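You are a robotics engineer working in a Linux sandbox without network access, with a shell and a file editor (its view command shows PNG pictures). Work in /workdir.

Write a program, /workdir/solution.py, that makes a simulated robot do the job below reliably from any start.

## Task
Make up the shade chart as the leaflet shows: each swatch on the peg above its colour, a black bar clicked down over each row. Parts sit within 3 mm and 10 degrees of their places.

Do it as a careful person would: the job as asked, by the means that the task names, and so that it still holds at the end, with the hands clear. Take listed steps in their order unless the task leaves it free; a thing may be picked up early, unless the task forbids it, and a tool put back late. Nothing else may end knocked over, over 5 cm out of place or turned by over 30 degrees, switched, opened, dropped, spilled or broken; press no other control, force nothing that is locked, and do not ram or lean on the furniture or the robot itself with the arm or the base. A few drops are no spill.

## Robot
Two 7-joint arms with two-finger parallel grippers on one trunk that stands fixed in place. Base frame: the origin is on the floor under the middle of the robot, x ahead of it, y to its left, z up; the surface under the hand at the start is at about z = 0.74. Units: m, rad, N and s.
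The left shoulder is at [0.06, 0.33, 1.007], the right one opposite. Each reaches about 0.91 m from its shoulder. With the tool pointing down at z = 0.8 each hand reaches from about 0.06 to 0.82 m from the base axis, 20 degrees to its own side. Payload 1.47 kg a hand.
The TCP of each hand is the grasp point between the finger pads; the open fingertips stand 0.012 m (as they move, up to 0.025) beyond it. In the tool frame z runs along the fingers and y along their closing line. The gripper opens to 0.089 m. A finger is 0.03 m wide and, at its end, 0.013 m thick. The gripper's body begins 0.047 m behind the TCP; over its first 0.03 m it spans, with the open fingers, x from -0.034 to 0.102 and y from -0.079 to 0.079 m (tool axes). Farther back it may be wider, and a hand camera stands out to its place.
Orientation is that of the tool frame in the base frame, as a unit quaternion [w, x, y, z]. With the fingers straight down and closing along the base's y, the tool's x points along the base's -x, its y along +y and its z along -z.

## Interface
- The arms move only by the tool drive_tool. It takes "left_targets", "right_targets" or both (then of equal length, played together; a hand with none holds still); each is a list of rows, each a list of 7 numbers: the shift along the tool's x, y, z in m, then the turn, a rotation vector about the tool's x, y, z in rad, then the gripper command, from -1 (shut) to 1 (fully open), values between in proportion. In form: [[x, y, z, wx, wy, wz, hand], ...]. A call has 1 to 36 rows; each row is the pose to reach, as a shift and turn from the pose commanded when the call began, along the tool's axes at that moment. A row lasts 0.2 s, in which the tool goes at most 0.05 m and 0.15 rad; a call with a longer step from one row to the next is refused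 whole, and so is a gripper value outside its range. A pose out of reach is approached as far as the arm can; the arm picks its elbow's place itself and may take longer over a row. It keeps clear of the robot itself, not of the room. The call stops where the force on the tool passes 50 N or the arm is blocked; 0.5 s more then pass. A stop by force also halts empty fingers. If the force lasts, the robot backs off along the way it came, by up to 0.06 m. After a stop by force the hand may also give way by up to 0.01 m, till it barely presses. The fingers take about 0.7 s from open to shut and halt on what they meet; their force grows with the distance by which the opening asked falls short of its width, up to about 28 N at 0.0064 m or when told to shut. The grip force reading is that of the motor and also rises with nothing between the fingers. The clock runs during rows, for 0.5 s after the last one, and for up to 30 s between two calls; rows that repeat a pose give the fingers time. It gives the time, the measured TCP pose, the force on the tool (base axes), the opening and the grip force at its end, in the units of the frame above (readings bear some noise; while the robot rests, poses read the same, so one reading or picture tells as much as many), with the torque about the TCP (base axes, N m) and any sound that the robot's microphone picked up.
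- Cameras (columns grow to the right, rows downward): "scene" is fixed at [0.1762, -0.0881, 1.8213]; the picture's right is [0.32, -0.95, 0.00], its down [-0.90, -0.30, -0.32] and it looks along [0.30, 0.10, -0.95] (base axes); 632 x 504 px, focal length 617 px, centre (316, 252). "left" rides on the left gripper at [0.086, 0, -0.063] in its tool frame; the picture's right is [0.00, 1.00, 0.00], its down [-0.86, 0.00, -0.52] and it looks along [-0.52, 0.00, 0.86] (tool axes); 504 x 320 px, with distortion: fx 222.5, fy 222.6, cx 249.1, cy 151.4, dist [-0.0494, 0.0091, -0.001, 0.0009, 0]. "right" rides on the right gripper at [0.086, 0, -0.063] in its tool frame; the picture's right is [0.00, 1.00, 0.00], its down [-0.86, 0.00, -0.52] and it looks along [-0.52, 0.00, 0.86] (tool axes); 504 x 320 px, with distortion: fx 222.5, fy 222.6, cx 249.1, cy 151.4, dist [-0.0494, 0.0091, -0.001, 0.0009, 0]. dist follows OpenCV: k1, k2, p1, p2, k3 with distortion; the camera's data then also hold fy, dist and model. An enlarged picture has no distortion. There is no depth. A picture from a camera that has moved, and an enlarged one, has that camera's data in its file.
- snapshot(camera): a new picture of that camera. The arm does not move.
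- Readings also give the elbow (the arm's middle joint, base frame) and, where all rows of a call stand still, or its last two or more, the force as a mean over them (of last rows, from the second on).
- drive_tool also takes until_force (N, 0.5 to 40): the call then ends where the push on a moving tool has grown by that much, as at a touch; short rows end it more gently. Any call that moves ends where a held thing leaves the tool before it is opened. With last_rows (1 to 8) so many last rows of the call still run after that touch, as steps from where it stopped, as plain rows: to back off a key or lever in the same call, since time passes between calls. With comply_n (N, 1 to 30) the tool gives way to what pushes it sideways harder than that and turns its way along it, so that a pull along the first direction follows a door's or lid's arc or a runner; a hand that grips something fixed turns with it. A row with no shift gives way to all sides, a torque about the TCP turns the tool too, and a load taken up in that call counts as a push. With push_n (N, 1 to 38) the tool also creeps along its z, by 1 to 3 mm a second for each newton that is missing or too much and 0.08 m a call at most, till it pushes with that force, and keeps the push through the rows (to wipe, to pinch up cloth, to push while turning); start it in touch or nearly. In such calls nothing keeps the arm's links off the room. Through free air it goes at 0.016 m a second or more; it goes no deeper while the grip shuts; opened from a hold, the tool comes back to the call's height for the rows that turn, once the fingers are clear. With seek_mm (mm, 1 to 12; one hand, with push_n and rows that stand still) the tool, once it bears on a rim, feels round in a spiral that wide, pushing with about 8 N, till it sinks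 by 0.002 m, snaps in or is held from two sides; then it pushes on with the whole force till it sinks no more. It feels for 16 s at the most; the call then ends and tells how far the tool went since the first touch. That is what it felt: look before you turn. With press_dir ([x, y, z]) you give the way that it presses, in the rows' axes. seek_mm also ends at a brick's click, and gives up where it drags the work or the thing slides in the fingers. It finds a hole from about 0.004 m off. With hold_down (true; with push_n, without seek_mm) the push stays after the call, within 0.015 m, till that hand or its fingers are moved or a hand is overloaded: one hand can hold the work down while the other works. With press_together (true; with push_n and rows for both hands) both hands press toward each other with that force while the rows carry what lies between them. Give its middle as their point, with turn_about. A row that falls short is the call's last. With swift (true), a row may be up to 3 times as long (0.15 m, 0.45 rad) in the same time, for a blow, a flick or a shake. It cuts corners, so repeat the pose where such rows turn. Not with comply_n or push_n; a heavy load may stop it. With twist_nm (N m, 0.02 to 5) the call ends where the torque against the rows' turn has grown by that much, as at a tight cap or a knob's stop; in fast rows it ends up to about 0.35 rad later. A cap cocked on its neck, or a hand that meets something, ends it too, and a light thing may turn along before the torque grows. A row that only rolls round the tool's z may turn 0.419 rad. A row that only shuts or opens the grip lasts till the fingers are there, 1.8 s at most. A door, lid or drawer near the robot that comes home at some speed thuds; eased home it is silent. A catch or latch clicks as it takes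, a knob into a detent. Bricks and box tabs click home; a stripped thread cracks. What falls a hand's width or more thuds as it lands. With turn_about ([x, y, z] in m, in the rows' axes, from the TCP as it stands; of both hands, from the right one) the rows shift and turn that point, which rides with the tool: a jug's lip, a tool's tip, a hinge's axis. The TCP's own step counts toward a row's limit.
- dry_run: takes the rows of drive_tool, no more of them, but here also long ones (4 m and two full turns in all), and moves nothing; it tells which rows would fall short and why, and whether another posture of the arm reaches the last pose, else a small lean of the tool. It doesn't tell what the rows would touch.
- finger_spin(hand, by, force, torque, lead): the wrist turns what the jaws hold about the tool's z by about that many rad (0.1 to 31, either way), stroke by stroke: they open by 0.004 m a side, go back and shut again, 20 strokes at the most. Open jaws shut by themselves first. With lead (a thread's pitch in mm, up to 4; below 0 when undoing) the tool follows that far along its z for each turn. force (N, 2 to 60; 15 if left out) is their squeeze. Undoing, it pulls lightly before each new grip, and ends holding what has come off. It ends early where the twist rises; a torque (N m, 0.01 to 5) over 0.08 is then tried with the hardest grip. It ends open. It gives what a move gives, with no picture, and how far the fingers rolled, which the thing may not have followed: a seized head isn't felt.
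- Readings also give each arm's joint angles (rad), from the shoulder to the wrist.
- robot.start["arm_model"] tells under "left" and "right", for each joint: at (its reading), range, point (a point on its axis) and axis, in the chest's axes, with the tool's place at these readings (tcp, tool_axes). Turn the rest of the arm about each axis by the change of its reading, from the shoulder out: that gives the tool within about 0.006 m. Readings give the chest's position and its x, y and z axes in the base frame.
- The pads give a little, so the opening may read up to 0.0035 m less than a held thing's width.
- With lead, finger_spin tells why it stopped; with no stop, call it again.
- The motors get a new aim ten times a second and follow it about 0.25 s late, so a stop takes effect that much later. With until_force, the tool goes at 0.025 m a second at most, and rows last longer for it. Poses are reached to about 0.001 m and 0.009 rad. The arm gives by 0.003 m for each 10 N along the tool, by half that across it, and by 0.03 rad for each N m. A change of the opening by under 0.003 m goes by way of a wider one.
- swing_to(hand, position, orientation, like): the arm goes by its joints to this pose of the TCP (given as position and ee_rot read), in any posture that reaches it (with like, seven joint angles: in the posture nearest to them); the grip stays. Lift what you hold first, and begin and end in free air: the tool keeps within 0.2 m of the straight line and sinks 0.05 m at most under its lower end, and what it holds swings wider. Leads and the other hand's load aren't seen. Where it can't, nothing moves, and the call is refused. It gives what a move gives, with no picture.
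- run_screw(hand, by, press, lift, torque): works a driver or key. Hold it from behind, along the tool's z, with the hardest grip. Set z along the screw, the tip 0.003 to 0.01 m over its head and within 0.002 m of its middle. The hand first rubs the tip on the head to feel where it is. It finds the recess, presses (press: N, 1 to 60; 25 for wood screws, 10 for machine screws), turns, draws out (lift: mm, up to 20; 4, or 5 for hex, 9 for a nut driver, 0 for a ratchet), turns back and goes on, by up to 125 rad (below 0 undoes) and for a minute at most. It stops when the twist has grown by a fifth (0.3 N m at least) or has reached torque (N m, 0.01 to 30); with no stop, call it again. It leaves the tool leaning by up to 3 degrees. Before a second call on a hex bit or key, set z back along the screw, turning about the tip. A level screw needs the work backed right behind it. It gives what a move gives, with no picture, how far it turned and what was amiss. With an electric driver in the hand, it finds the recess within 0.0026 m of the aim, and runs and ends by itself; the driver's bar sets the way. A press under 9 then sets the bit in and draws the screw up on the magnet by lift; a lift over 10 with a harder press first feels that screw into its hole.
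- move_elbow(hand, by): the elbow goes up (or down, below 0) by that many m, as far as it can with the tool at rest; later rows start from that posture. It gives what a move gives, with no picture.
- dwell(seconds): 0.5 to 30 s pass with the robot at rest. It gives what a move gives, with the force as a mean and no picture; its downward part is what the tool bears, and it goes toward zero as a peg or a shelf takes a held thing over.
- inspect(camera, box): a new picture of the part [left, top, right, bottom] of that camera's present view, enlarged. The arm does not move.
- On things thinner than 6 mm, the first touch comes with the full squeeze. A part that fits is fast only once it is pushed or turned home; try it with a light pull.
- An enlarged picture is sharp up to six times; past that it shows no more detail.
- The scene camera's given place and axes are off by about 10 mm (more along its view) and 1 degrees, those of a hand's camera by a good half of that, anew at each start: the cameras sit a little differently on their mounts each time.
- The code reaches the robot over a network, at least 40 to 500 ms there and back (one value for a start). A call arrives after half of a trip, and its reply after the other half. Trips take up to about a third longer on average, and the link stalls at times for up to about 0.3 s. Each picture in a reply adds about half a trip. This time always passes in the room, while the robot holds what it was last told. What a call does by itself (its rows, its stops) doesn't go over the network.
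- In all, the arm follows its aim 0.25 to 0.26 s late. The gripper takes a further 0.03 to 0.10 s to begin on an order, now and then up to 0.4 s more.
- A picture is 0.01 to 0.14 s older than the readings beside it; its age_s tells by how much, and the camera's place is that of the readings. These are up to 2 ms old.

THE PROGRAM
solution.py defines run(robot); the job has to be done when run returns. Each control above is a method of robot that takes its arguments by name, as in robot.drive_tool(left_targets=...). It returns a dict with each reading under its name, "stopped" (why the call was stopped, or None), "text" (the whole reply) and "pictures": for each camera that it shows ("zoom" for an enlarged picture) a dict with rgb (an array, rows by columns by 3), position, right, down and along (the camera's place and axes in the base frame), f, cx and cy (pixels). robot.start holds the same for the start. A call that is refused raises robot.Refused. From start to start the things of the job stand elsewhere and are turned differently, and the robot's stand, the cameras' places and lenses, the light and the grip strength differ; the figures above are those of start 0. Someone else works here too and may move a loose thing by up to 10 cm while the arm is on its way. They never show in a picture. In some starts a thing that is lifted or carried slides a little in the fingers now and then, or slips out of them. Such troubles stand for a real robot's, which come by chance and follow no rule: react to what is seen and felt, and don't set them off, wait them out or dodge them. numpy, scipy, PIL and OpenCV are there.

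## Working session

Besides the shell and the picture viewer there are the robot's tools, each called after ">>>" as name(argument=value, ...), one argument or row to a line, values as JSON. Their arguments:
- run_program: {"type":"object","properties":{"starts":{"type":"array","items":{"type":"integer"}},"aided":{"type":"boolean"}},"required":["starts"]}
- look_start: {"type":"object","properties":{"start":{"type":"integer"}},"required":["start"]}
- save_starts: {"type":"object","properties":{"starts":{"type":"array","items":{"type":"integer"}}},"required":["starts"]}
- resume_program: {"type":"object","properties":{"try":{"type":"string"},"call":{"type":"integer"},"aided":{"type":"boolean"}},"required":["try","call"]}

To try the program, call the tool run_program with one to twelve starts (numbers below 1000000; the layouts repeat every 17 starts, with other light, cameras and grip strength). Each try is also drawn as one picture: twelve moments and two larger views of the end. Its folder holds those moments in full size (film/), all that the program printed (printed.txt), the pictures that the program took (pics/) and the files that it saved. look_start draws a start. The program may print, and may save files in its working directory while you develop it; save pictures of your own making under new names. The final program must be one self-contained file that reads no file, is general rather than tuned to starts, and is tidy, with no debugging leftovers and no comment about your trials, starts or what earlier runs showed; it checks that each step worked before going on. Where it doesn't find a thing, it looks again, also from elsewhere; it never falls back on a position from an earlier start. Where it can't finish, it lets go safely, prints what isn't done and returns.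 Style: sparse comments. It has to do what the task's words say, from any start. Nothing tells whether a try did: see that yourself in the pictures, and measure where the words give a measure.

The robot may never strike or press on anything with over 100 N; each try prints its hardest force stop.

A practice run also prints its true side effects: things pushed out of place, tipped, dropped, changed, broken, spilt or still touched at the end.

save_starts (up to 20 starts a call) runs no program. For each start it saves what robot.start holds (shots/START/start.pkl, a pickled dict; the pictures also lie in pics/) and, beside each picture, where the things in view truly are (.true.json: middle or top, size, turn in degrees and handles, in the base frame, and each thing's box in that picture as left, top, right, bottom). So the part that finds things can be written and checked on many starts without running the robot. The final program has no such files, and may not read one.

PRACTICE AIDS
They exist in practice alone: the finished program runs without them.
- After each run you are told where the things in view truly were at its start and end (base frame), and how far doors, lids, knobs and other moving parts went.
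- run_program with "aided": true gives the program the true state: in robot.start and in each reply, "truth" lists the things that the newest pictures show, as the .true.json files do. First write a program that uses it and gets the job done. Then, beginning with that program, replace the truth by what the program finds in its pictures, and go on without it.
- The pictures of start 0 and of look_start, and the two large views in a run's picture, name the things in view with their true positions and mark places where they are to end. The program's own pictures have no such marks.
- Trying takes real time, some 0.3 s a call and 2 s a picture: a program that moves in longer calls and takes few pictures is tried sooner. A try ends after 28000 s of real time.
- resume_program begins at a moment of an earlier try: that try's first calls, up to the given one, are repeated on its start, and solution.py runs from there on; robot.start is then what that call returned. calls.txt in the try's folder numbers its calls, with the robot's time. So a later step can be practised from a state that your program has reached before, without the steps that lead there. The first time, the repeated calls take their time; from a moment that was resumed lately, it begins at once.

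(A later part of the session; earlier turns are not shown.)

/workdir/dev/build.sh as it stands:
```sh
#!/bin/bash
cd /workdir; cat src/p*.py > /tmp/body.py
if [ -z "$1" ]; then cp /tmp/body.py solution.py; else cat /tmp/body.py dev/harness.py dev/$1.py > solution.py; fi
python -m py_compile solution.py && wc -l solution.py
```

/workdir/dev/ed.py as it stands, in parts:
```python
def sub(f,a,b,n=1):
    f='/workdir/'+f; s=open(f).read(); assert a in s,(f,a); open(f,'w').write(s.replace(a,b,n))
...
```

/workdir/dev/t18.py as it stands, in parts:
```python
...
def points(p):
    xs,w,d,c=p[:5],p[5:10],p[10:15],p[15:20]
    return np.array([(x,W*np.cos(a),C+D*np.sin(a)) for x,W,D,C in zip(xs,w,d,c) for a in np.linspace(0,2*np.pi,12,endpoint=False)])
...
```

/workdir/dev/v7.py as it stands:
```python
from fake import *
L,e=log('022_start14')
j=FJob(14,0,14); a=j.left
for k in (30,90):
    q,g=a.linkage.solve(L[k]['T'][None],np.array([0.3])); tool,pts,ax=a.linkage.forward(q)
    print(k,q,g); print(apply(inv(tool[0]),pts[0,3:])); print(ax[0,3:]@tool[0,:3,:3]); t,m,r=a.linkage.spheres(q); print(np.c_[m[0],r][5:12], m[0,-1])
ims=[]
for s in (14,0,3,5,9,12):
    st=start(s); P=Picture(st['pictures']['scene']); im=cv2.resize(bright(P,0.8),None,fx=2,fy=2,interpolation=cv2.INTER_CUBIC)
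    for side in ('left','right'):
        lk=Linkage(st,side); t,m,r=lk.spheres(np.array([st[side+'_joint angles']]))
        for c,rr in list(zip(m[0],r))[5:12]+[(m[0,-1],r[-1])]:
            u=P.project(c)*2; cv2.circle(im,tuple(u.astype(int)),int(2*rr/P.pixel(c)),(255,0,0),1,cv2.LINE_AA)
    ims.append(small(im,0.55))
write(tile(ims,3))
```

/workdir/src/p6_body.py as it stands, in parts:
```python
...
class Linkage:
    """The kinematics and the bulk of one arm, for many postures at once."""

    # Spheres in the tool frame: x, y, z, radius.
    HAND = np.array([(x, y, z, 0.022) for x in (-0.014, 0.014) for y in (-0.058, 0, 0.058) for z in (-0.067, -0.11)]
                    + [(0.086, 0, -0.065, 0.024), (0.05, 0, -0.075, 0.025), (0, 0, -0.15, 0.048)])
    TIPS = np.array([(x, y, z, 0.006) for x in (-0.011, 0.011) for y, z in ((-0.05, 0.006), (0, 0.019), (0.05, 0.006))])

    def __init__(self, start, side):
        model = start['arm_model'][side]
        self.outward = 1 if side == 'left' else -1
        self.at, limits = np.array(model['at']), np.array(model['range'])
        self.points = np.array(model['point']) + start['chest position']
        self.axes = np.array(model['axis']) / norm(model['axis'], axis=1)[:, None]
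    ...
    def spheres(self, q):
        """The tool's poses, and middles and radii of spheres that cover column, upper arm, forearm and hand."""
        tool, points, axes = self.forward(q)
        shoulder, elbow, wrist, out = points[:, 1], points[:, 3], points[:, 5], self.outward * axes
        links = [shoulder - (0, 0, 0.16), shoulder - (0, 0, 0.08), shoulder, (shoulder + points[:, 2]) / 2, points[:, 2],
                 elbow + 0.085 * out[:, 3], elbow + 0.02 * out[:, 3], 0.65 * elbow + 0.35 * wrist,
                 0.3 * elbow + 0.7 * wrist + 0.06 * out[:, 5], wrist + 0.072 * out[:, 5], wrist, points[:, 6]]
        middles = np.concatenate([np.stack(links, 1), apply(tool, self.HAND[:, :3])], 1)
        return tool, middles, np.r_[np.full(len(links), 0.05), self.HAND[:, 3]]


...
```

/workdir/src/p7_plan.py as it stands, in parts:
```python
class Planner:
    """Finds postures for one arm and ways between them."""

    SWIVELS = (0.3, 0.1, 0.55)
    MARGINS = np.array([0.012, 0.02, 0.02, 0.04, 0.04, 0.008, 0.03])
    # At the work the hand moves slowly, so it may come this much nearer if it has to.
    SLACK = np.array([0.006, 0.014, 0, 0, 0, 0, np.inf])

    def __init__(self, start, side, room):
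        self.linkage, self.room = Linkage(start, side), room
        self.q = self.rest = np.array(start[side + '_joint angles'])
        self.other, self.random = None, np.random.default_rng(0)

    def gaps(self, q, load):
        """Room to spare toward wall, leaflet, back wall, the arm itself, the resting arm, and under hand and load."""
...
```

```bash
cd /workdir; export OPENBLAS_NUM_THREADS=1; cat dev/ed.py; cat dev/fake.py; python - <<'E'
import sys; sys.path.insert(0,'dev')
from ed import *
f='src/p6_body.py'
sub(f,"wrist + 0.072 * out[:, 5], wrist, points[:, 6]]","wrist + 0.072 * out[:, 5], wrist]")
sub(f,"+ [(0.086, 0, -0.065, 0.024), (0.05, 0, -0.075, 0.025), (0, 0, -0.15, 0.048)])","+ [(0.086, 0, -0.065, 0.024), (0.05, 0, -0.075, 0.025)] + [(0, 0, z, 0.05) for z in (-0.15, -0.2, -0.255)])")
E
cd dev; sed -i 's/list(zip(m\[0\],r))\[5:12\]+\[(m\[0,-1\],r\[-1\])\]/list(zip(m[0],r))[5:11]+list(zip(m[0],r))[-3:]/' v7.py; python v7.py | tail -3
```

```text
def sub(f,a,b,n=1):
    f='/workdir/'+f; s=open(f).read(); assert a in s,(f,a); open(f,'w').write(s.replace(a,b,n))
def between(f,a,b,new):
    f='/workdir/'+f; s=open(f).read(); i=s.index(a); j=s.index(b,i) if b else len(s); open(f,'w').write(s[:i]+new+s[j:])
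exec(open('/workdir/dev/load.py').read())
ROOMS=pickle.load(open('/workdir/dev/rooms.pkl','rb'))
class R:
    Refused=KeyError
    def __init__(s,k): s.start=start(k)
OUT=[]
class FArm(Arm):
    def swing(s,q): s.q=q; s.T=s.linkage.forward(q[None])[0][0]; s.parked=False; s.n=getattr(s,'n',0)+1
    def slide(s,T,**k):
        q=s.q[None]; a=s.T
        for u in np.linspace(0,1,6)[1:]:
            M=T.copy(); M[:3,3]=a[:3,3]*(1-u)+u*T[:3,3]; q,g=s.linkage.converge(q,M[None])
        s.q=q[0]; s.T=T; s.parked=False
        gp=s.gaps(q,NO_LOAD)[1][0]+s.MARGINS
        if not g[0] or gp[:5].min()<0.005: OUT.append(f'slide bad {g} {gp.round(3)}')
        return False
    def grip(s,w):
        s.width=s.opening=w
        if w==0: s.opening=s.expect
    def descend(s,T,h,f):
        s.force=np.zeros(3); s.slide(raised(T,0.02)); s.slide(T); s.heard='snap snap'; return 0
    def look(s,p=None): return None
class FJob(Job):
    def __init__(s,k,drops=0,seed=0):
        s.robot=R(k); s.random=np.random.default_rng(seed); t,bars=truth(k); s.tried=[]
        s.room=Room(ROOMS[k][1]+float(0),true_board(t['shade board']),ROOMS[k][0])
        s.arms=s.left,s.right=FArm(s.robot,'left',s.room),FArm(s.robot,'right',s.room); s.left.other,s.right.other=s.right,s.left
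        s.swatches=[Swatch(f'swatch {k + 1}', pose(*peg)) for k, peg in enumerate(PEGS)]
        s.bars=[Bar(f'bar {k + 1}', pose(x, 0, POST_SHOULDER, np.pi / 2)) for k, x in enumerate(ROWS)]
        s.parts=s.swatches+s.bars; s.leads=[]; s.drops=drops
        for p,n in zip(s.swatches,NAMES): p.real=true_swatch(t[n+' swatch']); p.real[2,3]=TABLE
        for p,b in zip(s.bars,s.random.permutation(bars)): p.real=pose(*b['centre'],np.radians(b['yaw']))@pose(z=-0.0045)
        for p in s.parts: p.match=lambda pic,T:T
        s.table_points=[apply(p.real,SWATCH_POINTS) for p in s.swatches]
    def get_bearings(s):
        s.left.park(); s.right.park()
    def survey(s,part):
        for p in (s.bars if isinstance(part,Bar) else s.swatches):
            if not p.done: p.T=p.real
    def examine(s,p):
        m=apply(p.T,p.points.mean(0)); s.nearer_arm(m).views(m,[0.18]*3,0.045)
    def board_stays(s,a,p): return True
    def measure_hold(s,a,p): pass
    def choose_grip(s,part,to_seat):
        arm,grips,pen,plays=super().choose_grip(part,to_seat)
        c=pen+arm.postures(approach(part.T@grips.poses))[1]; k=c.argmin(); arm.expect=grips.widths[k]
        OUT.append(f"{part.name[0]}{part.name.split()[1]}{arm.side[0].upper()}{'' if grips.use=='seat' else '-'+grips.use}:{c[k]:.1f}"+('' if plays[k]>0.01 else f'/p{plays[k]*1000:.0f}'))
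        return arm,grips,pen,plays
    def put_on(s,arm,part):
        if s.random.random()<s.drops:
            for _ in range(200):
                B=s.room.board; xy=apply(B,(s.random.uniform(-.17,.17),s.random.uniform(-.15,.2),0))[:2]
                T=pose(*xy,TABLE+BOARD[2]*(s.room.off_board(np.r_[xy,0.75])<0),s.random.uniform(0,7))
                if isinstance(part,Swatch) and s.random.random()<0.6: T=T@resting(pose(pitch=-0.14)@TURNED_OVER,part.points)
                P=apply(T,part.points); O=s.obstacles(part)
                if cdist(P[:,:2],O[:,:2]).min()>0.004: break
            else: T=raised(T,0.013)
            part.real=T; arm.held=None; OUT.append('DROP'+'f'*int(T[2,2]<0)); raise Lost('slip')
        super().put_on(arm,part)
    def set_down(s,arm,part):
        place=super().set_down(arm,part)
        part.real=pose(*place[:2,3],TABLE,heading(place))@(pose() if place[2,2]>0 else resting(pose(pitch=-0.14)@TURNED_OVER,part.points)@pose(-0.025))
        OUT.append('down'); return place
    def let_go(s,part):
        e=sys.exception()
        if str(e)!='slip': OUT.append(f'[{e}]')
        super().let_go(part)
if __name__=='__main__':
    drops=float(sys.argv[1])
    for k in map(int,sys.argv[2:]):
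        OUT.clear(); t0=time.time(); j=FJob(k,drops,k)
        try: j.carry_out()
        except Trouble as e: OUT.append(f'FAILED {e}')
        print(k,'%.0fs'%(time.time()-t0),'swings',sum(getattr(a,'n',0) for a in j.arms),' '.join(OUT),flush=True)
 [0.3689 0.4018 0.9956 0.05  ]
 [0.4317 0.3916 1.0292 0.05  ]
 [0.5625 0.3876 0.8494 0.022 ]] [0.4576 0.4578 1.0011]
```

View /workdir/view/a.png

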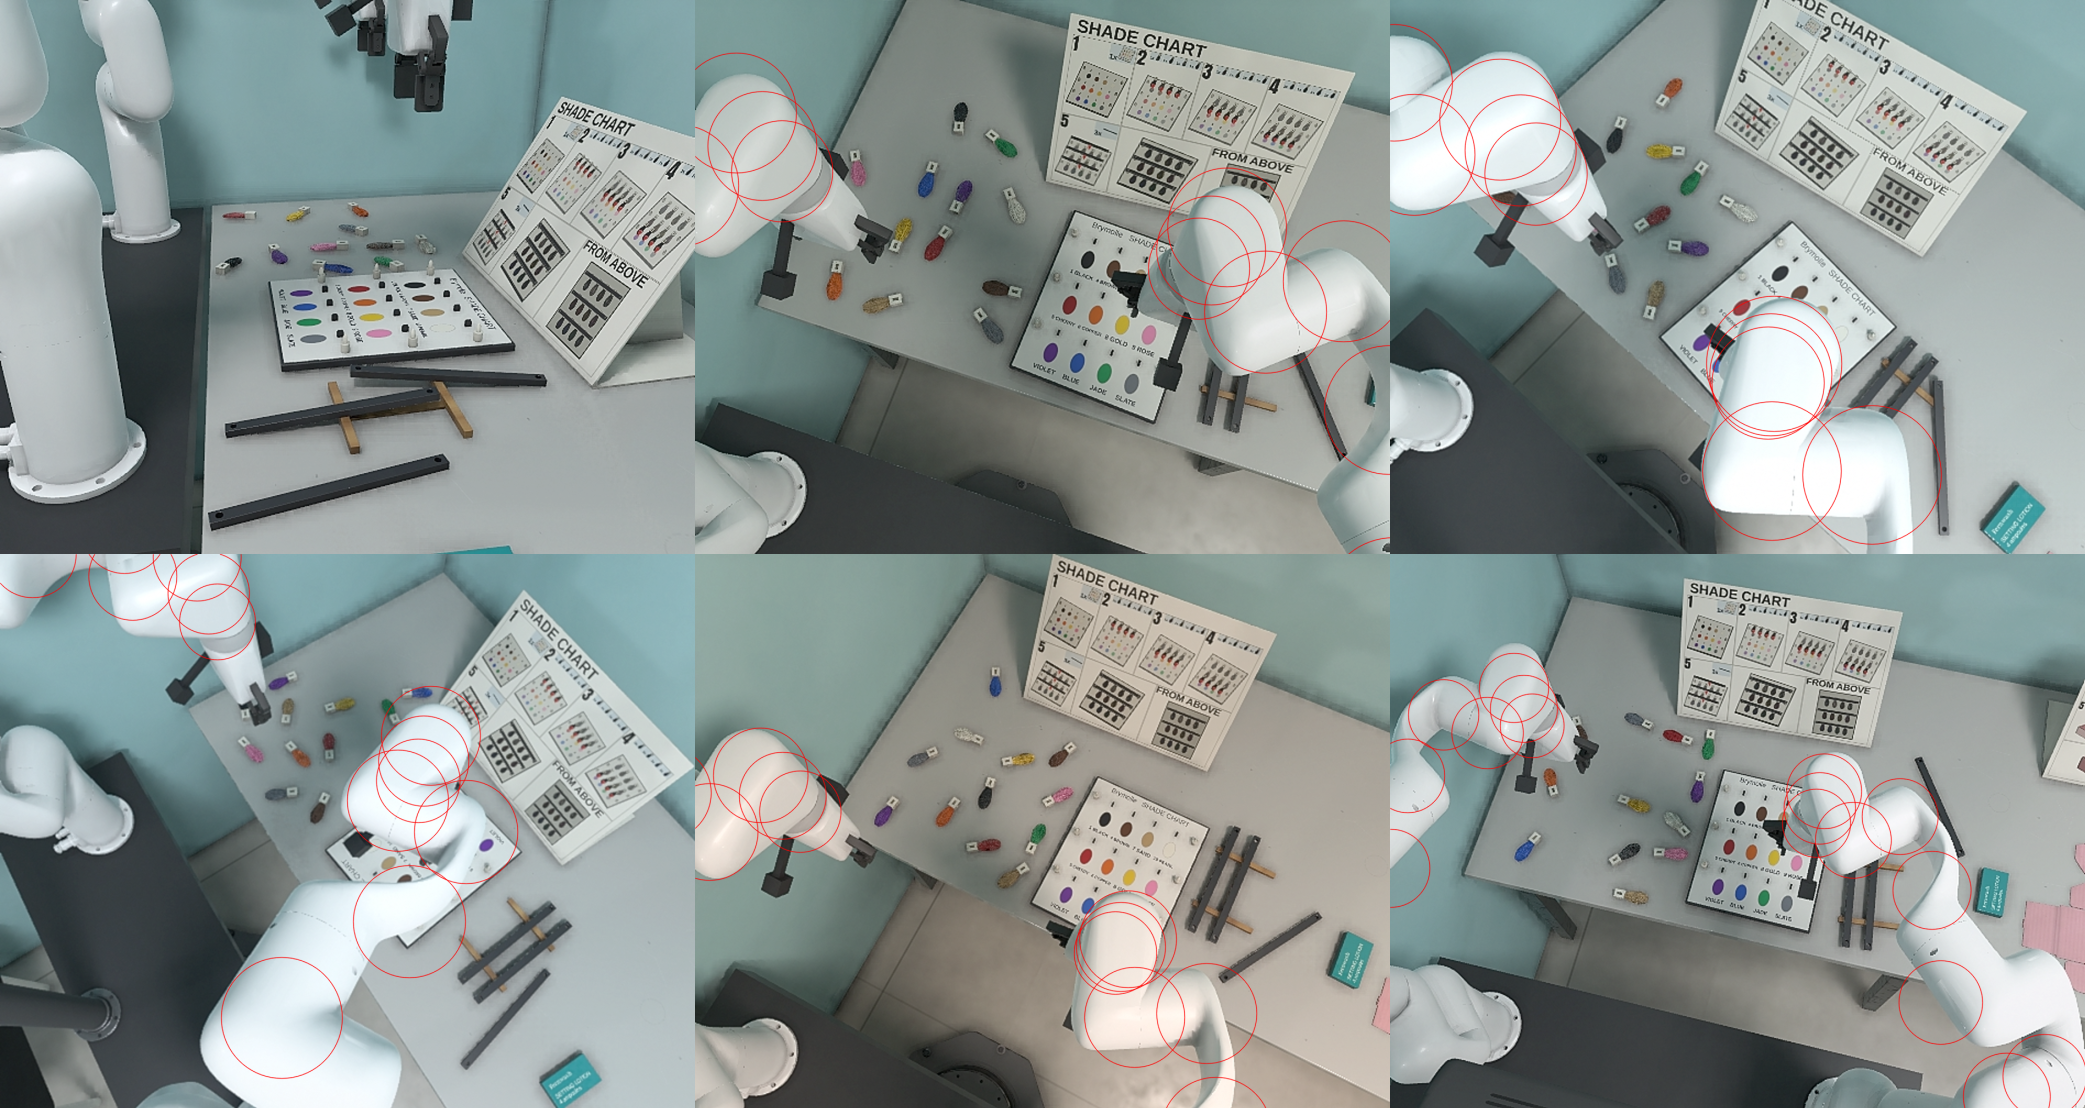

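```bash
cd /workdir; export OPENBLAS_NUM_THREADS=1; python - <<'E'
import sys; sys.path.insert(0,'dev')
from ed import *
sub('src/p7_plan.py',"SLACK = np.array([0.006, 0.014","SLACK = np.array([0, 0.014")
sub('src/p6_body.py',"(-0.15, -0.2, -0.255)","(-0.15, -0.205, -0.26)")
E
cd dev; (python fake.py 0 0 1 2 3 4 5 6 7 8 > /tmp/f1.txt 2>&1 &); python fake.py 0 9 10 11 12 13 14 15 16 > /tmp/f2.txt 2>&1; sleep 45; cat /tmp/f1.txt /tmp/f2.txt
```

```text
0 34s swings 50 s1L:0.0 s2L:0.0 s3L:0.2 s4L:0.4 s5L:0.0 s6L:0.3 s7L:0.0 s8L-shift:8.7 down s8L:0.0 s9L:0.0 s10L:0.1 s11L:0.2 s12L:0.0 b1R:0.0 b2R:0.0 b3R:0.0
1 35s swings 48 s1L:0.3 s2L:0.0 s3L:0.4 s4L:0.0 s5L:0.2 s6L:0.2 s7L:0.0 s8L:0.8 s9R:0.1 s10L:0.4 s11L:6.2 down s11L:0.2 s12L:0.2 b1L:0.1 b2R:0.0 b3R:0.2
2 39s swings 48 s1L:0.0 s2L:0.1 s3L:0.2 s4L:6.1 down s4R:0.0 s5L:0.0 s6L:0.3 s7L:0.0 s8L:0.0 s9L:0.1 s10L:0.2 s11L:0.0 s12L:0.0 b1R:0.0 b2R:0.0 b3R:0.0
3 27s swings 45 s1L:0.1 s2L:0.2 s3L:0.1 s4L:0.0 s5L:0.1 s6L:0.2 s7L:0.1 s8L:0.1 s9L:0.1 s10L:0.1 s11L:0.1 s12L:0.1 b1R:0.0 b2R:0.0 b3R:0.0
4 39s swings 50 s1L:0.2 s2L-shift:8.6 down s2L:0.4 s3R:0.1 s4L:0.9 s5L:0.4 s6L:0.1 s7L:0.1 s8L:0.7 s9L:0.0 s10L:0.1 s11L:0.0 s12L:0.0 b1R:0.1 b2R:0.0 b3R:0.0
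5 34s swings 45 s1L:0.4 s2L:0.0 s3L:0.0 s4L:0.2 s5L:0.0 s6L:0.0 s7L:0.0 s8L:0.1 s9L-shift:9.0 down s9L:0.2 s10L:0.3 s11L:0.0 s12L:0.0 b1R:0.0 b2R:0.0 b3R:0.0
6 31s swings 41 s1L:0.1 s2L:0.0 s3L:0.2 s4L:0.8/p4 s5L:0.1 s6L:0.0 s7L:1.2 s8L:0.0 s9L:0.1 s10L:0.1 s11L:0.9 s12L:0.1 b1L:0.1 b2R:0.0 b3R:0.0
7 30s swings 40 s1L:0.1 s2L:0.0 s3L:1.1 s4L:0.2 s5L:0.0 s6L:0.0 s7L:0.0 s8L:0.0 s9L:0.1 s10L:0.8 s11L:0.4 s12L:0.1 b1R:0.0 b2R:12.3/p4 b3R:0.0
8 71s swings 98 s1L-shift:8.6 down s1R:0.7 s2L:6.0 down s2R:0.6 s3R:6.0 down s3R:0.7 s4L:6.9 down s4R:0.5 s5L:0.3 s6L:0.6 s7L:6.1 down s7R:0.1 s8R:0.1 s9L:0.0 s10L:6.5 down s10L:0.1 s11L:6.2 down s11L:0.2 s12L:0.5 b1R:3.6 b2R:0.3 b3R:0.0
9 53s swings 71 s1L:0.7 s2L:0.7 s3R:0.1 s4L-shift:7.6 down s4R:0.1 s5R:0.3 s6L:0.2 s7L:6.1 down s7L:0.3 s8L:6.0 down s8R:0.0 s9L:0.0 s10L-shift:9.4 down s10L:0.0 slide bad [False] [0.121 0.332 0.523 0.387 0.226 0.057 0.048] s11L:0.0 s12L:0.2 b1R:0.7 b2R:0.0 b3R:0.0
10 46s swings 53 s1L:0.1 s2L:0.2 s3L:0.4 s4L:1.0 s5L:1.4 s6L:0.0 s7L:0.0 s8L-shift:9.3 down s8L:0.1 s9L:0.0 s10L:0.0 s11L-shift:7.8 down s11L:0.0 s12L:0.2 b1R:0.3 b2R:0.0 b3R:1.7
11 36s swings 57 s1L:0.2 s2R:0.0 s3R-shift:8.5 down s3R:0.0 s4R:0.9 s5L:0.2 s6L:0.0 s7L:0.1 s8L:0.8 s9L:0.1 s10L:0.6 s11L:0.6 s12L:0.0 b1R:0.0 b2R:0.0 b3R:0.0
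12 28s swings 40 s1L:0.0 s2L:0.1 s3L:0.2 s4L:0.2 s5L:1.8 s6L:0.0 s7L:0.0 s8L:0.0 s9L:0.0 s10L:0.1 s11L:0.9 s12L:0.4 b1R:0.0 b2R:0.0 b3R:0.0
13 42s swings 53 s1L:0.4 s2L:0.6 s3L:0.6 s4L:0.9 s5L:0.0 s6L:0.1 s7L:0.1 s8L-shift:9.7 down s8L:0.2 s9L:0.0 s10L:0.2 s11L-shift:7.9 down s11L:0.0 s12L:0.0 b1R:0.0 b2R:0.0 b3R:0.0
14 37s swings 57 s1R:0.0 s2R:0.0 s3L-shift:9.2 down s3L:0.0 s4L:0.0 s5L:0.4 s6L:0.2 s7R:1.0 s8R:0.2 s9R:0.4 s10R:0.0 s11R:0.0 s12R:0.2 b1R:0.1 b2R:0.0 b3R:0.1
15 29s swings 46 s1L:0.2 s2L:0.1 s3L:0.2 s4R:0.1 s5L:0.0 s6L:0.0 s7L:0.1 s8L:0.1 s9L:0.0 s10L:0.0 s11L:0.5 s12L:0.0 b1R:0.0 b2R:0.0 b3R:0.0
16 30s swings 47 s1L:0.0 s2L:0.4 s3L:0.1 s4L:0.1 s5L:0.1 s6L:0.0 s7L:0.0 s8L:0.0 s9L:0.0 s10L:0.0 s11L:0.0 s12L:0.1 b1R:0.0 b2R:0.0 b3R:0.0
```

```bash
cd /workdir; export OPENBLAS_NUM_THREADS=1; sed -i 's/    SLACK = np.array(\[0, 0.014, 0, 0, 0, 0, np.inf\])/    SLACK = np.array([0, 0.014, 0, 0, 0, 0, np.inf])/' src/p7_plan.py; dev/build.sh e0; cat dev/v2.py
```

```text
1589 solution.py
from fake import *
rng=np.random.default_rng(1)
for k in map(int,sys.argv[1:]):
    j=FJob(k,0,k); j.get_bearings(); bad=[]; n=0
    for p in j.swatches:
        for rep in range(8):
            a=rng.uniform(0,7); d=rng.uniform(0.05,0.1); T=pose(d*np.cos(a),d*np.sin(a))@p.real@pose(yaw=rng.uniform(-.3,.3))
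            P=apply(T,SWATCH_POINTS)
            g=j.room.upright_gaps(P[None],0)[0]
            if g[0]<0.035 or g[1]<0.008 or g[2]<0.02 or j.room.off_board(P).min()<0.005 or P[:,0].min()<j.room.board[0,3]-0.23: continue
            n+=1; best=np.inf
            for gr in Swatch.grips(T):
                for arm in j.arms:
                    best=min(best,(arm.postures(approach(T@gr.poses))[1]+gr.penalties).min())
                    if best<3: break
                if best<3: break
            if best>8: bad.append((T[:2,3].round(2).tolist(),round(float(heading(T)),1),g.round(3).tolist(),round(best,1)))
    print(k,n,bad,flush=True)
```

>>> run_program(
  starts=[0,5,7,9,11,14],
  aided=true,
)

```text
start 0: the program ran to its end; ended at 1032 s after 682 calls; force stops 1, the hardest at 50 N; side effects: none; picture: runs/023_start0/film.png
truly, at the start (base frame, m): shade board middle [0.504, -0.091, 0.759], turned -93.0 degrees; black swatch middle [0.775, 0.28, 0.746], turned 105.0 degrees; brown swatch middle [0.484, 0.096, 0.746], turned -176.0 degrees; beige swatch middle [0.398, 0.277, 0.746], turned -148.0 degrees; white swatch middle [0.636, 0.126, 0.746], turned -50.0 degrees; red swatch middle [0.528, 0.229, 0.746], turned -104.0 degrees; orange swatch middle [0.411, 0.369, 0.746], turned -77.0 degrees; yellow swatch middle [0.522, 0.295, 0.746], turned 91.0 degrees; pink swatch middle [0.618, 0.419, 0.746], turned -61.0 degrees; purple swatch middle [0.624, 0.221, 0.746], turned 88.0 degrees; blue swatch middle [0.637, 0.29, 0.746], turned -88.0 degrees; green swatch middle [0.746, 0.189, 0.746], turned -23.0 degrees; grey swatch middle [0.417, 0.095, 0.746], turned -34.0 degrees; clamp bar middle [0.488, -0.278, 0.754], turned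 3.0 degrees; clamp bar middle [0.49, -0.32, 0.754], turned 3.0 degrees; clamp bar middle [0.481, -0.433, 0.75], turned -144.0 degrees
truly, at the end (base frame, m): shade board middle [0.504, -0.092, 0.759], turned -93.0 degrees; black swatch middle [0.588, -0.027, 0.76], turned -94.0 degrees; brown swatch middle [0.586, -0.073, 0.76], turned -94.0 degrees; beige swatch middle [0.583, -0.119, 0.76], turned -94.0 degrees; white swatch middle [0.58, -0.164, 0.76], turned -94.0 degrees; red swatch middle [0.502, -0.023, 0.76], turned -93.0 degrees; orange swatch middle [0.5, -0.068, 0.76], turned -93.0 degrees; yellow swatch middle [0.497, -0.114, 0.76], turned -94.0 degrees; pink swatch middle [0.495, -0.16, 0.76], turned -94.0 degrees; purple swatch middle [0.417, -0.018, 0.76], turned -93.0 degrees; blue swatch middle [0.414, -0.064, 0.76], turned -93.0 degrees; green swatch middle [0.411, -0.11, 0.76], turned -93.0 degrees; grey swatch middle [0.41, -0.155, 0.76], turned -93.0 degrees; clamp bar middle [0.522, -0.093, 0.771], turned 87.0 degrees; clamp bar middle [0.436, -0.088, 0.771], turned 87.0 degrees; clamp bar middle [0.608, -0.097, 0.771], turned -93.0 degrees
t 1031.7 cpu 209 calls 682 pics 136 effort 6 1 1 1 1 1 1 1 1 1 1 1 2 2 2 ['48:pick_up:the fingers closed to 0.000 m']

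start 5: the program ran to its end; ended at 1327 s after 926 calls; force stops 0; side effects: none; picture: runs/023_start5/film.png
truly, at the start (base frame, m): shade board middle [0.564, -0.075, 0.759], turned 96.0 degrees; black swatch middle [0.437, 0.412, 0.746], turned 158.0 degrees; brown swatch middle [0.445, 0.116, 0.746], turned -58.0 degrees; beige swatch middle [0.509, 0.35, 0.746], turned 142.0 degrees; white swatch middle [0.619, 0.122, 0.746], turned -96.0 degrees; red swatch middle [0.537, 0.226, 0.746], turned 149.0 degrees; orange swatch middle [0.473, 0.245, 0.746], turned 9.0 degrees; yellow swatch middle [0.612, 0.299, 0.746], turned 78.0 degrees; pink swatch middle [0.395, 0.31, 0.746], turned 9.0 degrees; purple swatch middle [0.54, 0.422, 0.746], turned -96.0 degrees; blue swatch middle [0.771, 0.231, 0.746], turned 62.0 degrees; green swatch middle [0.695, 0.225, 0.746], turned 167.0 degrees; grey swatch middle [0.396, 0.188, 0.746], turned -118.0 degrees; clamp bar middle [0.505, -0.406, 0.744], turned -169.0 degrees; clamp bar middle [0.588, -0.305, 0.754], turned 4.0 degrees; clamp bar middle [0.591, -0.347, 0.754], turned 4.0 degrees
truly, at the end (base frame, m): shade board middle [0.564, -0.074, 0.759], turned 96.0 degrees; black swatch middle [0.491, -0.151, 0.76], turned 96.0 degrees; brown swatch middle [0.485, -0.106, 0.76], turned 96.0 degrees; beige swatch middle [0.482, -0.06, 0.76], turned 95.0 degrees; white swatch middle [0.476, -0.013, 0.76], turned 96.0 degrees; red swatch middle [0.576, -0.143, 0.76], turned 96.0 degrees; orange swatch middle [0.572, -0.097, 0.76], turned 96.0 degrees; yellow swatch middle [0.567, -0.051, 0.76], turned 95.0 degrees; pink swatch middle [0.563, -0.006, 0.76], turned 95.0 degrees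; purple swatch middle [0.662, -0.134, 0.76], turned 96.0 degrees; blue swatch middle [0.657, -0.088, 0.76], turned 96.0 degrees; green swatch middle [0.653, -0.042, 0.76], turned 96.0 degrees; grey swatch middle [0.648, 0.003, 0.76], turned 96.0 degrees; clamp bar middle [0.632, -0.068, 0.771], turned -84.0 degrees; clamp bar middle [0.461, -0.085, 0.771], turned 96.0 degrees; clamp bar middle [0.546, -0.076, 0.771], turned 96.0 degrees
t 1327.2 cpu 273 calls 926 pics 197 effort 2 1 5 6 1 1 1 1 3 1 1 1 2 2 2 9shift ['111:pick_up:the fingers closed to 0.000 m', '427:put_on:it does not go onto its seat']

start 7: the program ran to its end; ended at 1137 s after 705 calls; force stops 0; side effects: none; picture: runs/023_start7/film.png
truly, at the start (base frame, m): shade board middle [0.52, 0.0, 0.759], turned -86.0 degrees; black swatch middle [0.41, 0.342, 0.746], turned 132.0 degrees; brown swatch middle [0.503, 0.235, 0.746], turned 131.0 degrees; beige swatch middle [0.319, 0.269, 0.746], turned -176.0 degrees; white swatch middle [0.668, 0.26, 0.746], turned -169.0 degrees; red swatch middle [0.51, 0.317, 0.746], turned 13.0 degrees; orange swatch middle [0.74, 0.404, 0.746], turned 95.0 degrees; yellow swatch middle [0.598, 0.311, 0.746], turned -121.0 degrees; pink swatch middle [0.592, 0.192, 0.746], turned -126.0 degrees; purple swatch middle [0.325, 0.183, 0.746], turned 174.0 degrees; blue swatch middle [0.411, 0.468, 0.746], turned 104.0 degrees; green swatch middle [0.539, 0.447, 0.746], turned 46.0 degrees; grey swatch middle [0.416, 0.252, 0.746], turned 98.0 degrees; clamp bar middle [0.456, -0.338, 0.744], turned -149.0 degrees; clamp bar middle [0.463, -0.223, 0.754], turned 180.0 degrees; clamp bar middle [0.48, -0.252, 0.754], turned 0.0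 degrees
truly, at the end (base frame, m): shade board middle [0.52, 0.0, 0.759], turned -86.0 degrees; black swatch middle [0.596, 0.074, 0.76], turned -86.0 degrees; brown swatch middle [0.6, 0.029, 0.76], turned -86.0 degrees; beige swatch middle [0.603, -0.018, 0.76], turned -87.0 degrees; white swatch middle [0.605, -0.063, 0.76], turned -86.0 degrees; red swatch middle [0.511, 0.069, 0.76], turned -86.0 degrees; orange swatch middle [0.513, 0.023, 0.76], turned -87.0 degrees; yellow swatch middle [0.516, -0.024, 0.76], turned -86.0 degrees; pink swatch middle [0.519, -0.068, 0.76], turned -86.0 degrees; purple swatch middle [0.425, 0.063, 0.76], turned -86.0 degrees; blue swatch middle [0.427, 0.017, 0.76], turned -86.0 degrees; green swatch middle [0.431, -0.028, 0.76], turned -86.0 degrees; grey swatch middle [0.434, -0.074, 0.76], turned -86.0 degrees; clamp bar middle [0.624, 0.007, 0.771], turned -86.0 degrees; clamp bar middle [0.538, 0.001, 0.771], turned -86.0 degrees; clamp bar middle [0.452, -0.004, 0.771], turned 94.0 degrees
t 1137.0 cpu 230 calls 702 pics 142 effort 2 1 1 1 1 1 1 1 1 1 1 1 2 6 2 ['512:pick_up:it no longer lies as it did']

start 9: the program ran to its end; ended at 1564 s after 854 calls; force stops 0; side effects: none; picture: runs/023_start9/film.png
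truly, at the start (base frame, m): shade board middle [0.659, -0.097, 0.759], turned -91.0 degrees; black swatch middle [0.677, 0.211, 0.746], turned -81.0 degrees; brown swatch middle [0.822, 0.112, 0.746], turned -113.0 degrees; beige swatch middle [0.547, 0.083, 0.746], turned -119.0 degrees; white swatch middle [0.776, 0.308, 0.746], turned 179.0 degrees; red swatch middle [0.576, 0.163, 0.746], turned 35.0 degrees; orange swatch middle [0.605, 0.262, 0.746], turned -99.0 degrees; yellow swatch middle [0.772, 0.188, 0.746], turned 39.0 degrees; pink swatch middle [0.734, 0.077, 0.746], turned 57.0 degrees; purple swatch middle [0.551, 0.374, 0.746], turned -97.0 degrees; blue swatch middle [0.917, 0.319, 0.746], turned -64.0 degrees; green swatch middle [0.635, 0.077, 0.746], turned 92.0 degrees; grey swatch middle [0.689, 0.37, 0.746], turned -128.0 degrees; clamp bar middle [0.713, -0.267, 0.754], turned -1.0 degrees; clamp bar middle [0.712, -0.308, 0.754], turned -1.0 degrees; clamp bar middle [0.639, -0.408, 0.744], turned -33.0 degrees
truly, at the end (base frame, m): shade board middle [0.659, -0.097, 0.759], turned -91.0 degrees; black swatch middle [0.74, -0.029, 0.76], turned -90.0 degrees; brown swatch middle [0.74, -0.075, 0.76], turned -91.0 degrees; beige swatch middle [0.739, -0.121, 0.76], turned -91.0 degrees; white swatch middle [0.738, -0.167, 0.76], turned -91.0 degrees; red swatch middle [0.655, -0.028, 0.76], turned -91.0 degrees; orange swatch middle [0.654, -0.074, 0.76], turned -91.0 degrees; yellow swatch middle [0.653, -0.12, 0.76], turned -91.0 degrees; pink swatch middle [0.653, -0.165, 0.76], turned -92.0 degrees; purple swatch middle [0.569, -0.027, 0.76], turned -91.0 degrees; blue swatch middle [0.569, -0.073, 0.76], turned -91.0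 degrees; green swatch middle [0.567, -0.119, 0.76], turned -91.0 degrees; grey swatch middle [0.566, -0.165, 0.76], turned -91.0 degrees; clamp bar middle [0.763, -0.098, 0.771], turned 89.0 degrees; clamp bar middle [0.677, -0.097, 0.771], turned 89.0 degrees; clamp bar middle [0.591, -0.096, 0.771], turned 89.0 degrees
t 1564.0 cpu 276 calls 854 pics 173 effort 6 1 1 3 1 1 2 2 1 3 1 1 2 2 2 4shift 10shift ['46:pick_up:the fingers closed to 0.000 m']

start 11: the program ran to its end; ended at 1186 s after 716 calls; force stops 0; side effects: none; picture: runs/023_start11/film.png
truly, at the start (base frame, m): shade board middle [0.601, -0.105, 0.759], turned -92.0 degrees; black swatch middle [0.47, 0.293, 0.746], turned -153.0 degrees; brown swatch middle [0.563, 0.097, 0.746], turned -86.0 degrees; beige swatch middle [0.464, 0.425, 0.746], turned -61.0 degrees; white swatch middle [0.643, 0.239, 0.746], turned -65.0 degrees; red swatch middle [0.661, 0.393, 0.746], turned -179.0 degrees; orange swatch middle [0.475, 0.104, 0.746], turned -116.0 degrees; yellow swatch middle [0.629, 0.162, 0.746], turned 46.0 degrees; pink swatch middle [0.846, 0.187, 0.746], turned -93.0 degrees; purple swatch middle [0.461, 0.225, 0.746], turned -92.0 degrees; blue swatch middle [0.568, 0.412, 0.746], turned 108.0 degrees; green swatch middle [0.794, 0.131, 0.746], turned -66.0 degrees; grey swatch middle [0.516, 0.169, 0.746], turned 100.0 degrees; clamp bar middle [0.549, -0.461, 0.744], turned 176.0 degrees; clamp bar middle [0.664, -0.314, 0.754], turned 174.0 degrees; clamp bar middle [0.528, -0.393, 0.744], turned 0.0 degrees
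truly, at the end (base frame, m): shade board middle [0.601, -0.105, 0.759], turned -92.0 degrees; black swatch middle [0.685, -0.039, 0.76], turned -92.0 degrees; brown swatch middle [0.683, -0.085, 0.76], turned -92.0 degrees; beige swatch middle [0.681, -0.13, 0.76], turned -93.0 degrees; white swatch middle [0.679, -0.177, 0.76], turned -92.0 degrees; red swatch middle [0.599, -0.036, 0.76], turned -93.0 degrees; orange swatch middle [0.596, -0.081, 0.76], turned -92.0 degrees; yellow swatch middle [0.595, -0.127, 0.76], turned -92.0 degrees; pink swatch middle [0.593, -0.174, 0.76], turned -92.0 degrees; purple swatch middle [0.513, -0.032, 0.76], turned -92.0 degrees; blue swatch middle [0.511, -0.078, 0.76], turned -92.0 degrees; green swatch middle [0.509, -0.124, 0.76], turned -92.0 degrees; grey swatch middle [0.508, -0.17, 0.76], turned -92.0 degrees; clamp bar middle [0.705, -0.109, 0.771], turned -92.0 degrees; clamp bar middle [0.619, -0.105, 0.771], turned -92.0 degrees; clamp bar middle [0.533, -0.102, 0.771], turned 88.0 degrees
t 1186.3 cpu 225 calls 716 pics 146 effort 2 1 7 1 1 1 1 1 1 1 1 1 2 2 2 3shift ['159:descend:it slipped out of the fingers']

start 14: the program ran to its end; ended at 1468 s after 739 calls; force stops 0; side effects: none; picture: runs/023_start14/film.png
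truly, at the start (base frame, m): shade board middle [0.418, -0.085, 0.759], turned -90.0 degrees; black swatch middle [0.212, 0.136, 0.746], turned 152.0 degrees; brown swatch middle [0.486, 0.179, 0.746], turned -98.0 degrees; beige swatch middle [0.693, 0.176, 0.746], turned 112.0 degrees; white swatch middle [0.556, 0.167, 0.746], turned 2.0 degrees; red swatch middle [0.235, 0.389, 0.746], turned -105.0 degrees; orange swatch middle [0.476, 0.381, 0.746], turned 18.0 degrees; yellow swatch middle [0.351, 0.375, 0.746], turned -41.0 degrees; pink swatch middle [0.388, 0.19, 0.746], turned -97.0 degrees; purple swatch middle [0.294, 0.165, 0.746], turned 10.0 degrees; blue swatch middle [0.379, 0.094, 0.746], turned 65.0 degrees; green swatch middle [0.473, 0.099, 0.746], turned -156.0 degrees; grey swatch middle [0.445, 0.273, 0.746], turned -146.0 degrees; clamp bar middle [0.458, -0.266, 0.754], turned -8.0 degrees; clamp bar middle [0.3, -0.42, 0.744], turned 10.0 degrees; clamp bar middle [0.316, -0.313, 0.754], turned 1.0 degrees
truly, at the end (base frame, m): shade board middle [0.418, -0.085, 0.759], turned -90.0 degrees; black swatch middle [0.499, -0.015, 0.76], turned -90.0 degrees; brown swatch middle [0.498, -0.062, 0.76], turned -90.0 degrees; beige swatch middle [0.498, -0.108, 0.76], turned -90.0 degrees; white swatch middle [0.498, -0.154, 0.76], turned -90.0 degrees; red swatch middle [0.413, -0.015, 0.76], turned -90.0 degrees; orange swatch middle [0.413, -0.061, 0.76], turned -90.0 degrees; yellow swatch middle [0.412, -0.107, 0.76], turned -90.0 degrees; pink swatch middle [0.412, -0.154, 0.76], turned -90.0 degrees; purple swatch middle [0.326, -0.016, 0.76], turned -90.0 degrees; blue swatch middle [0.327, -0.062, 0.76], turned -90.0 degrees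; green swatch middle [0.326, -0.108, 0.76], turned -90.0 degrees; grey swatch middle [0.326, -0.154, 0.76], turned -90.0 degrees; clamp bar middle [0.35, -0.085, 0.771], turned 90.0 degrees; clamp bar middle [0.436, -0.085, 0.771], turned 90.0 degrees; clamp bar middle [0.522, -0.085, 0.771], turned 90.0 degrees
t 1467.8 cpu 227 calls 739 pics 152 effort 2 1 3 1 1 1 1 1 5 1 1 1 2 2 2 3shift ['322:pick_up:the fingers closed to 0.000 m']
```

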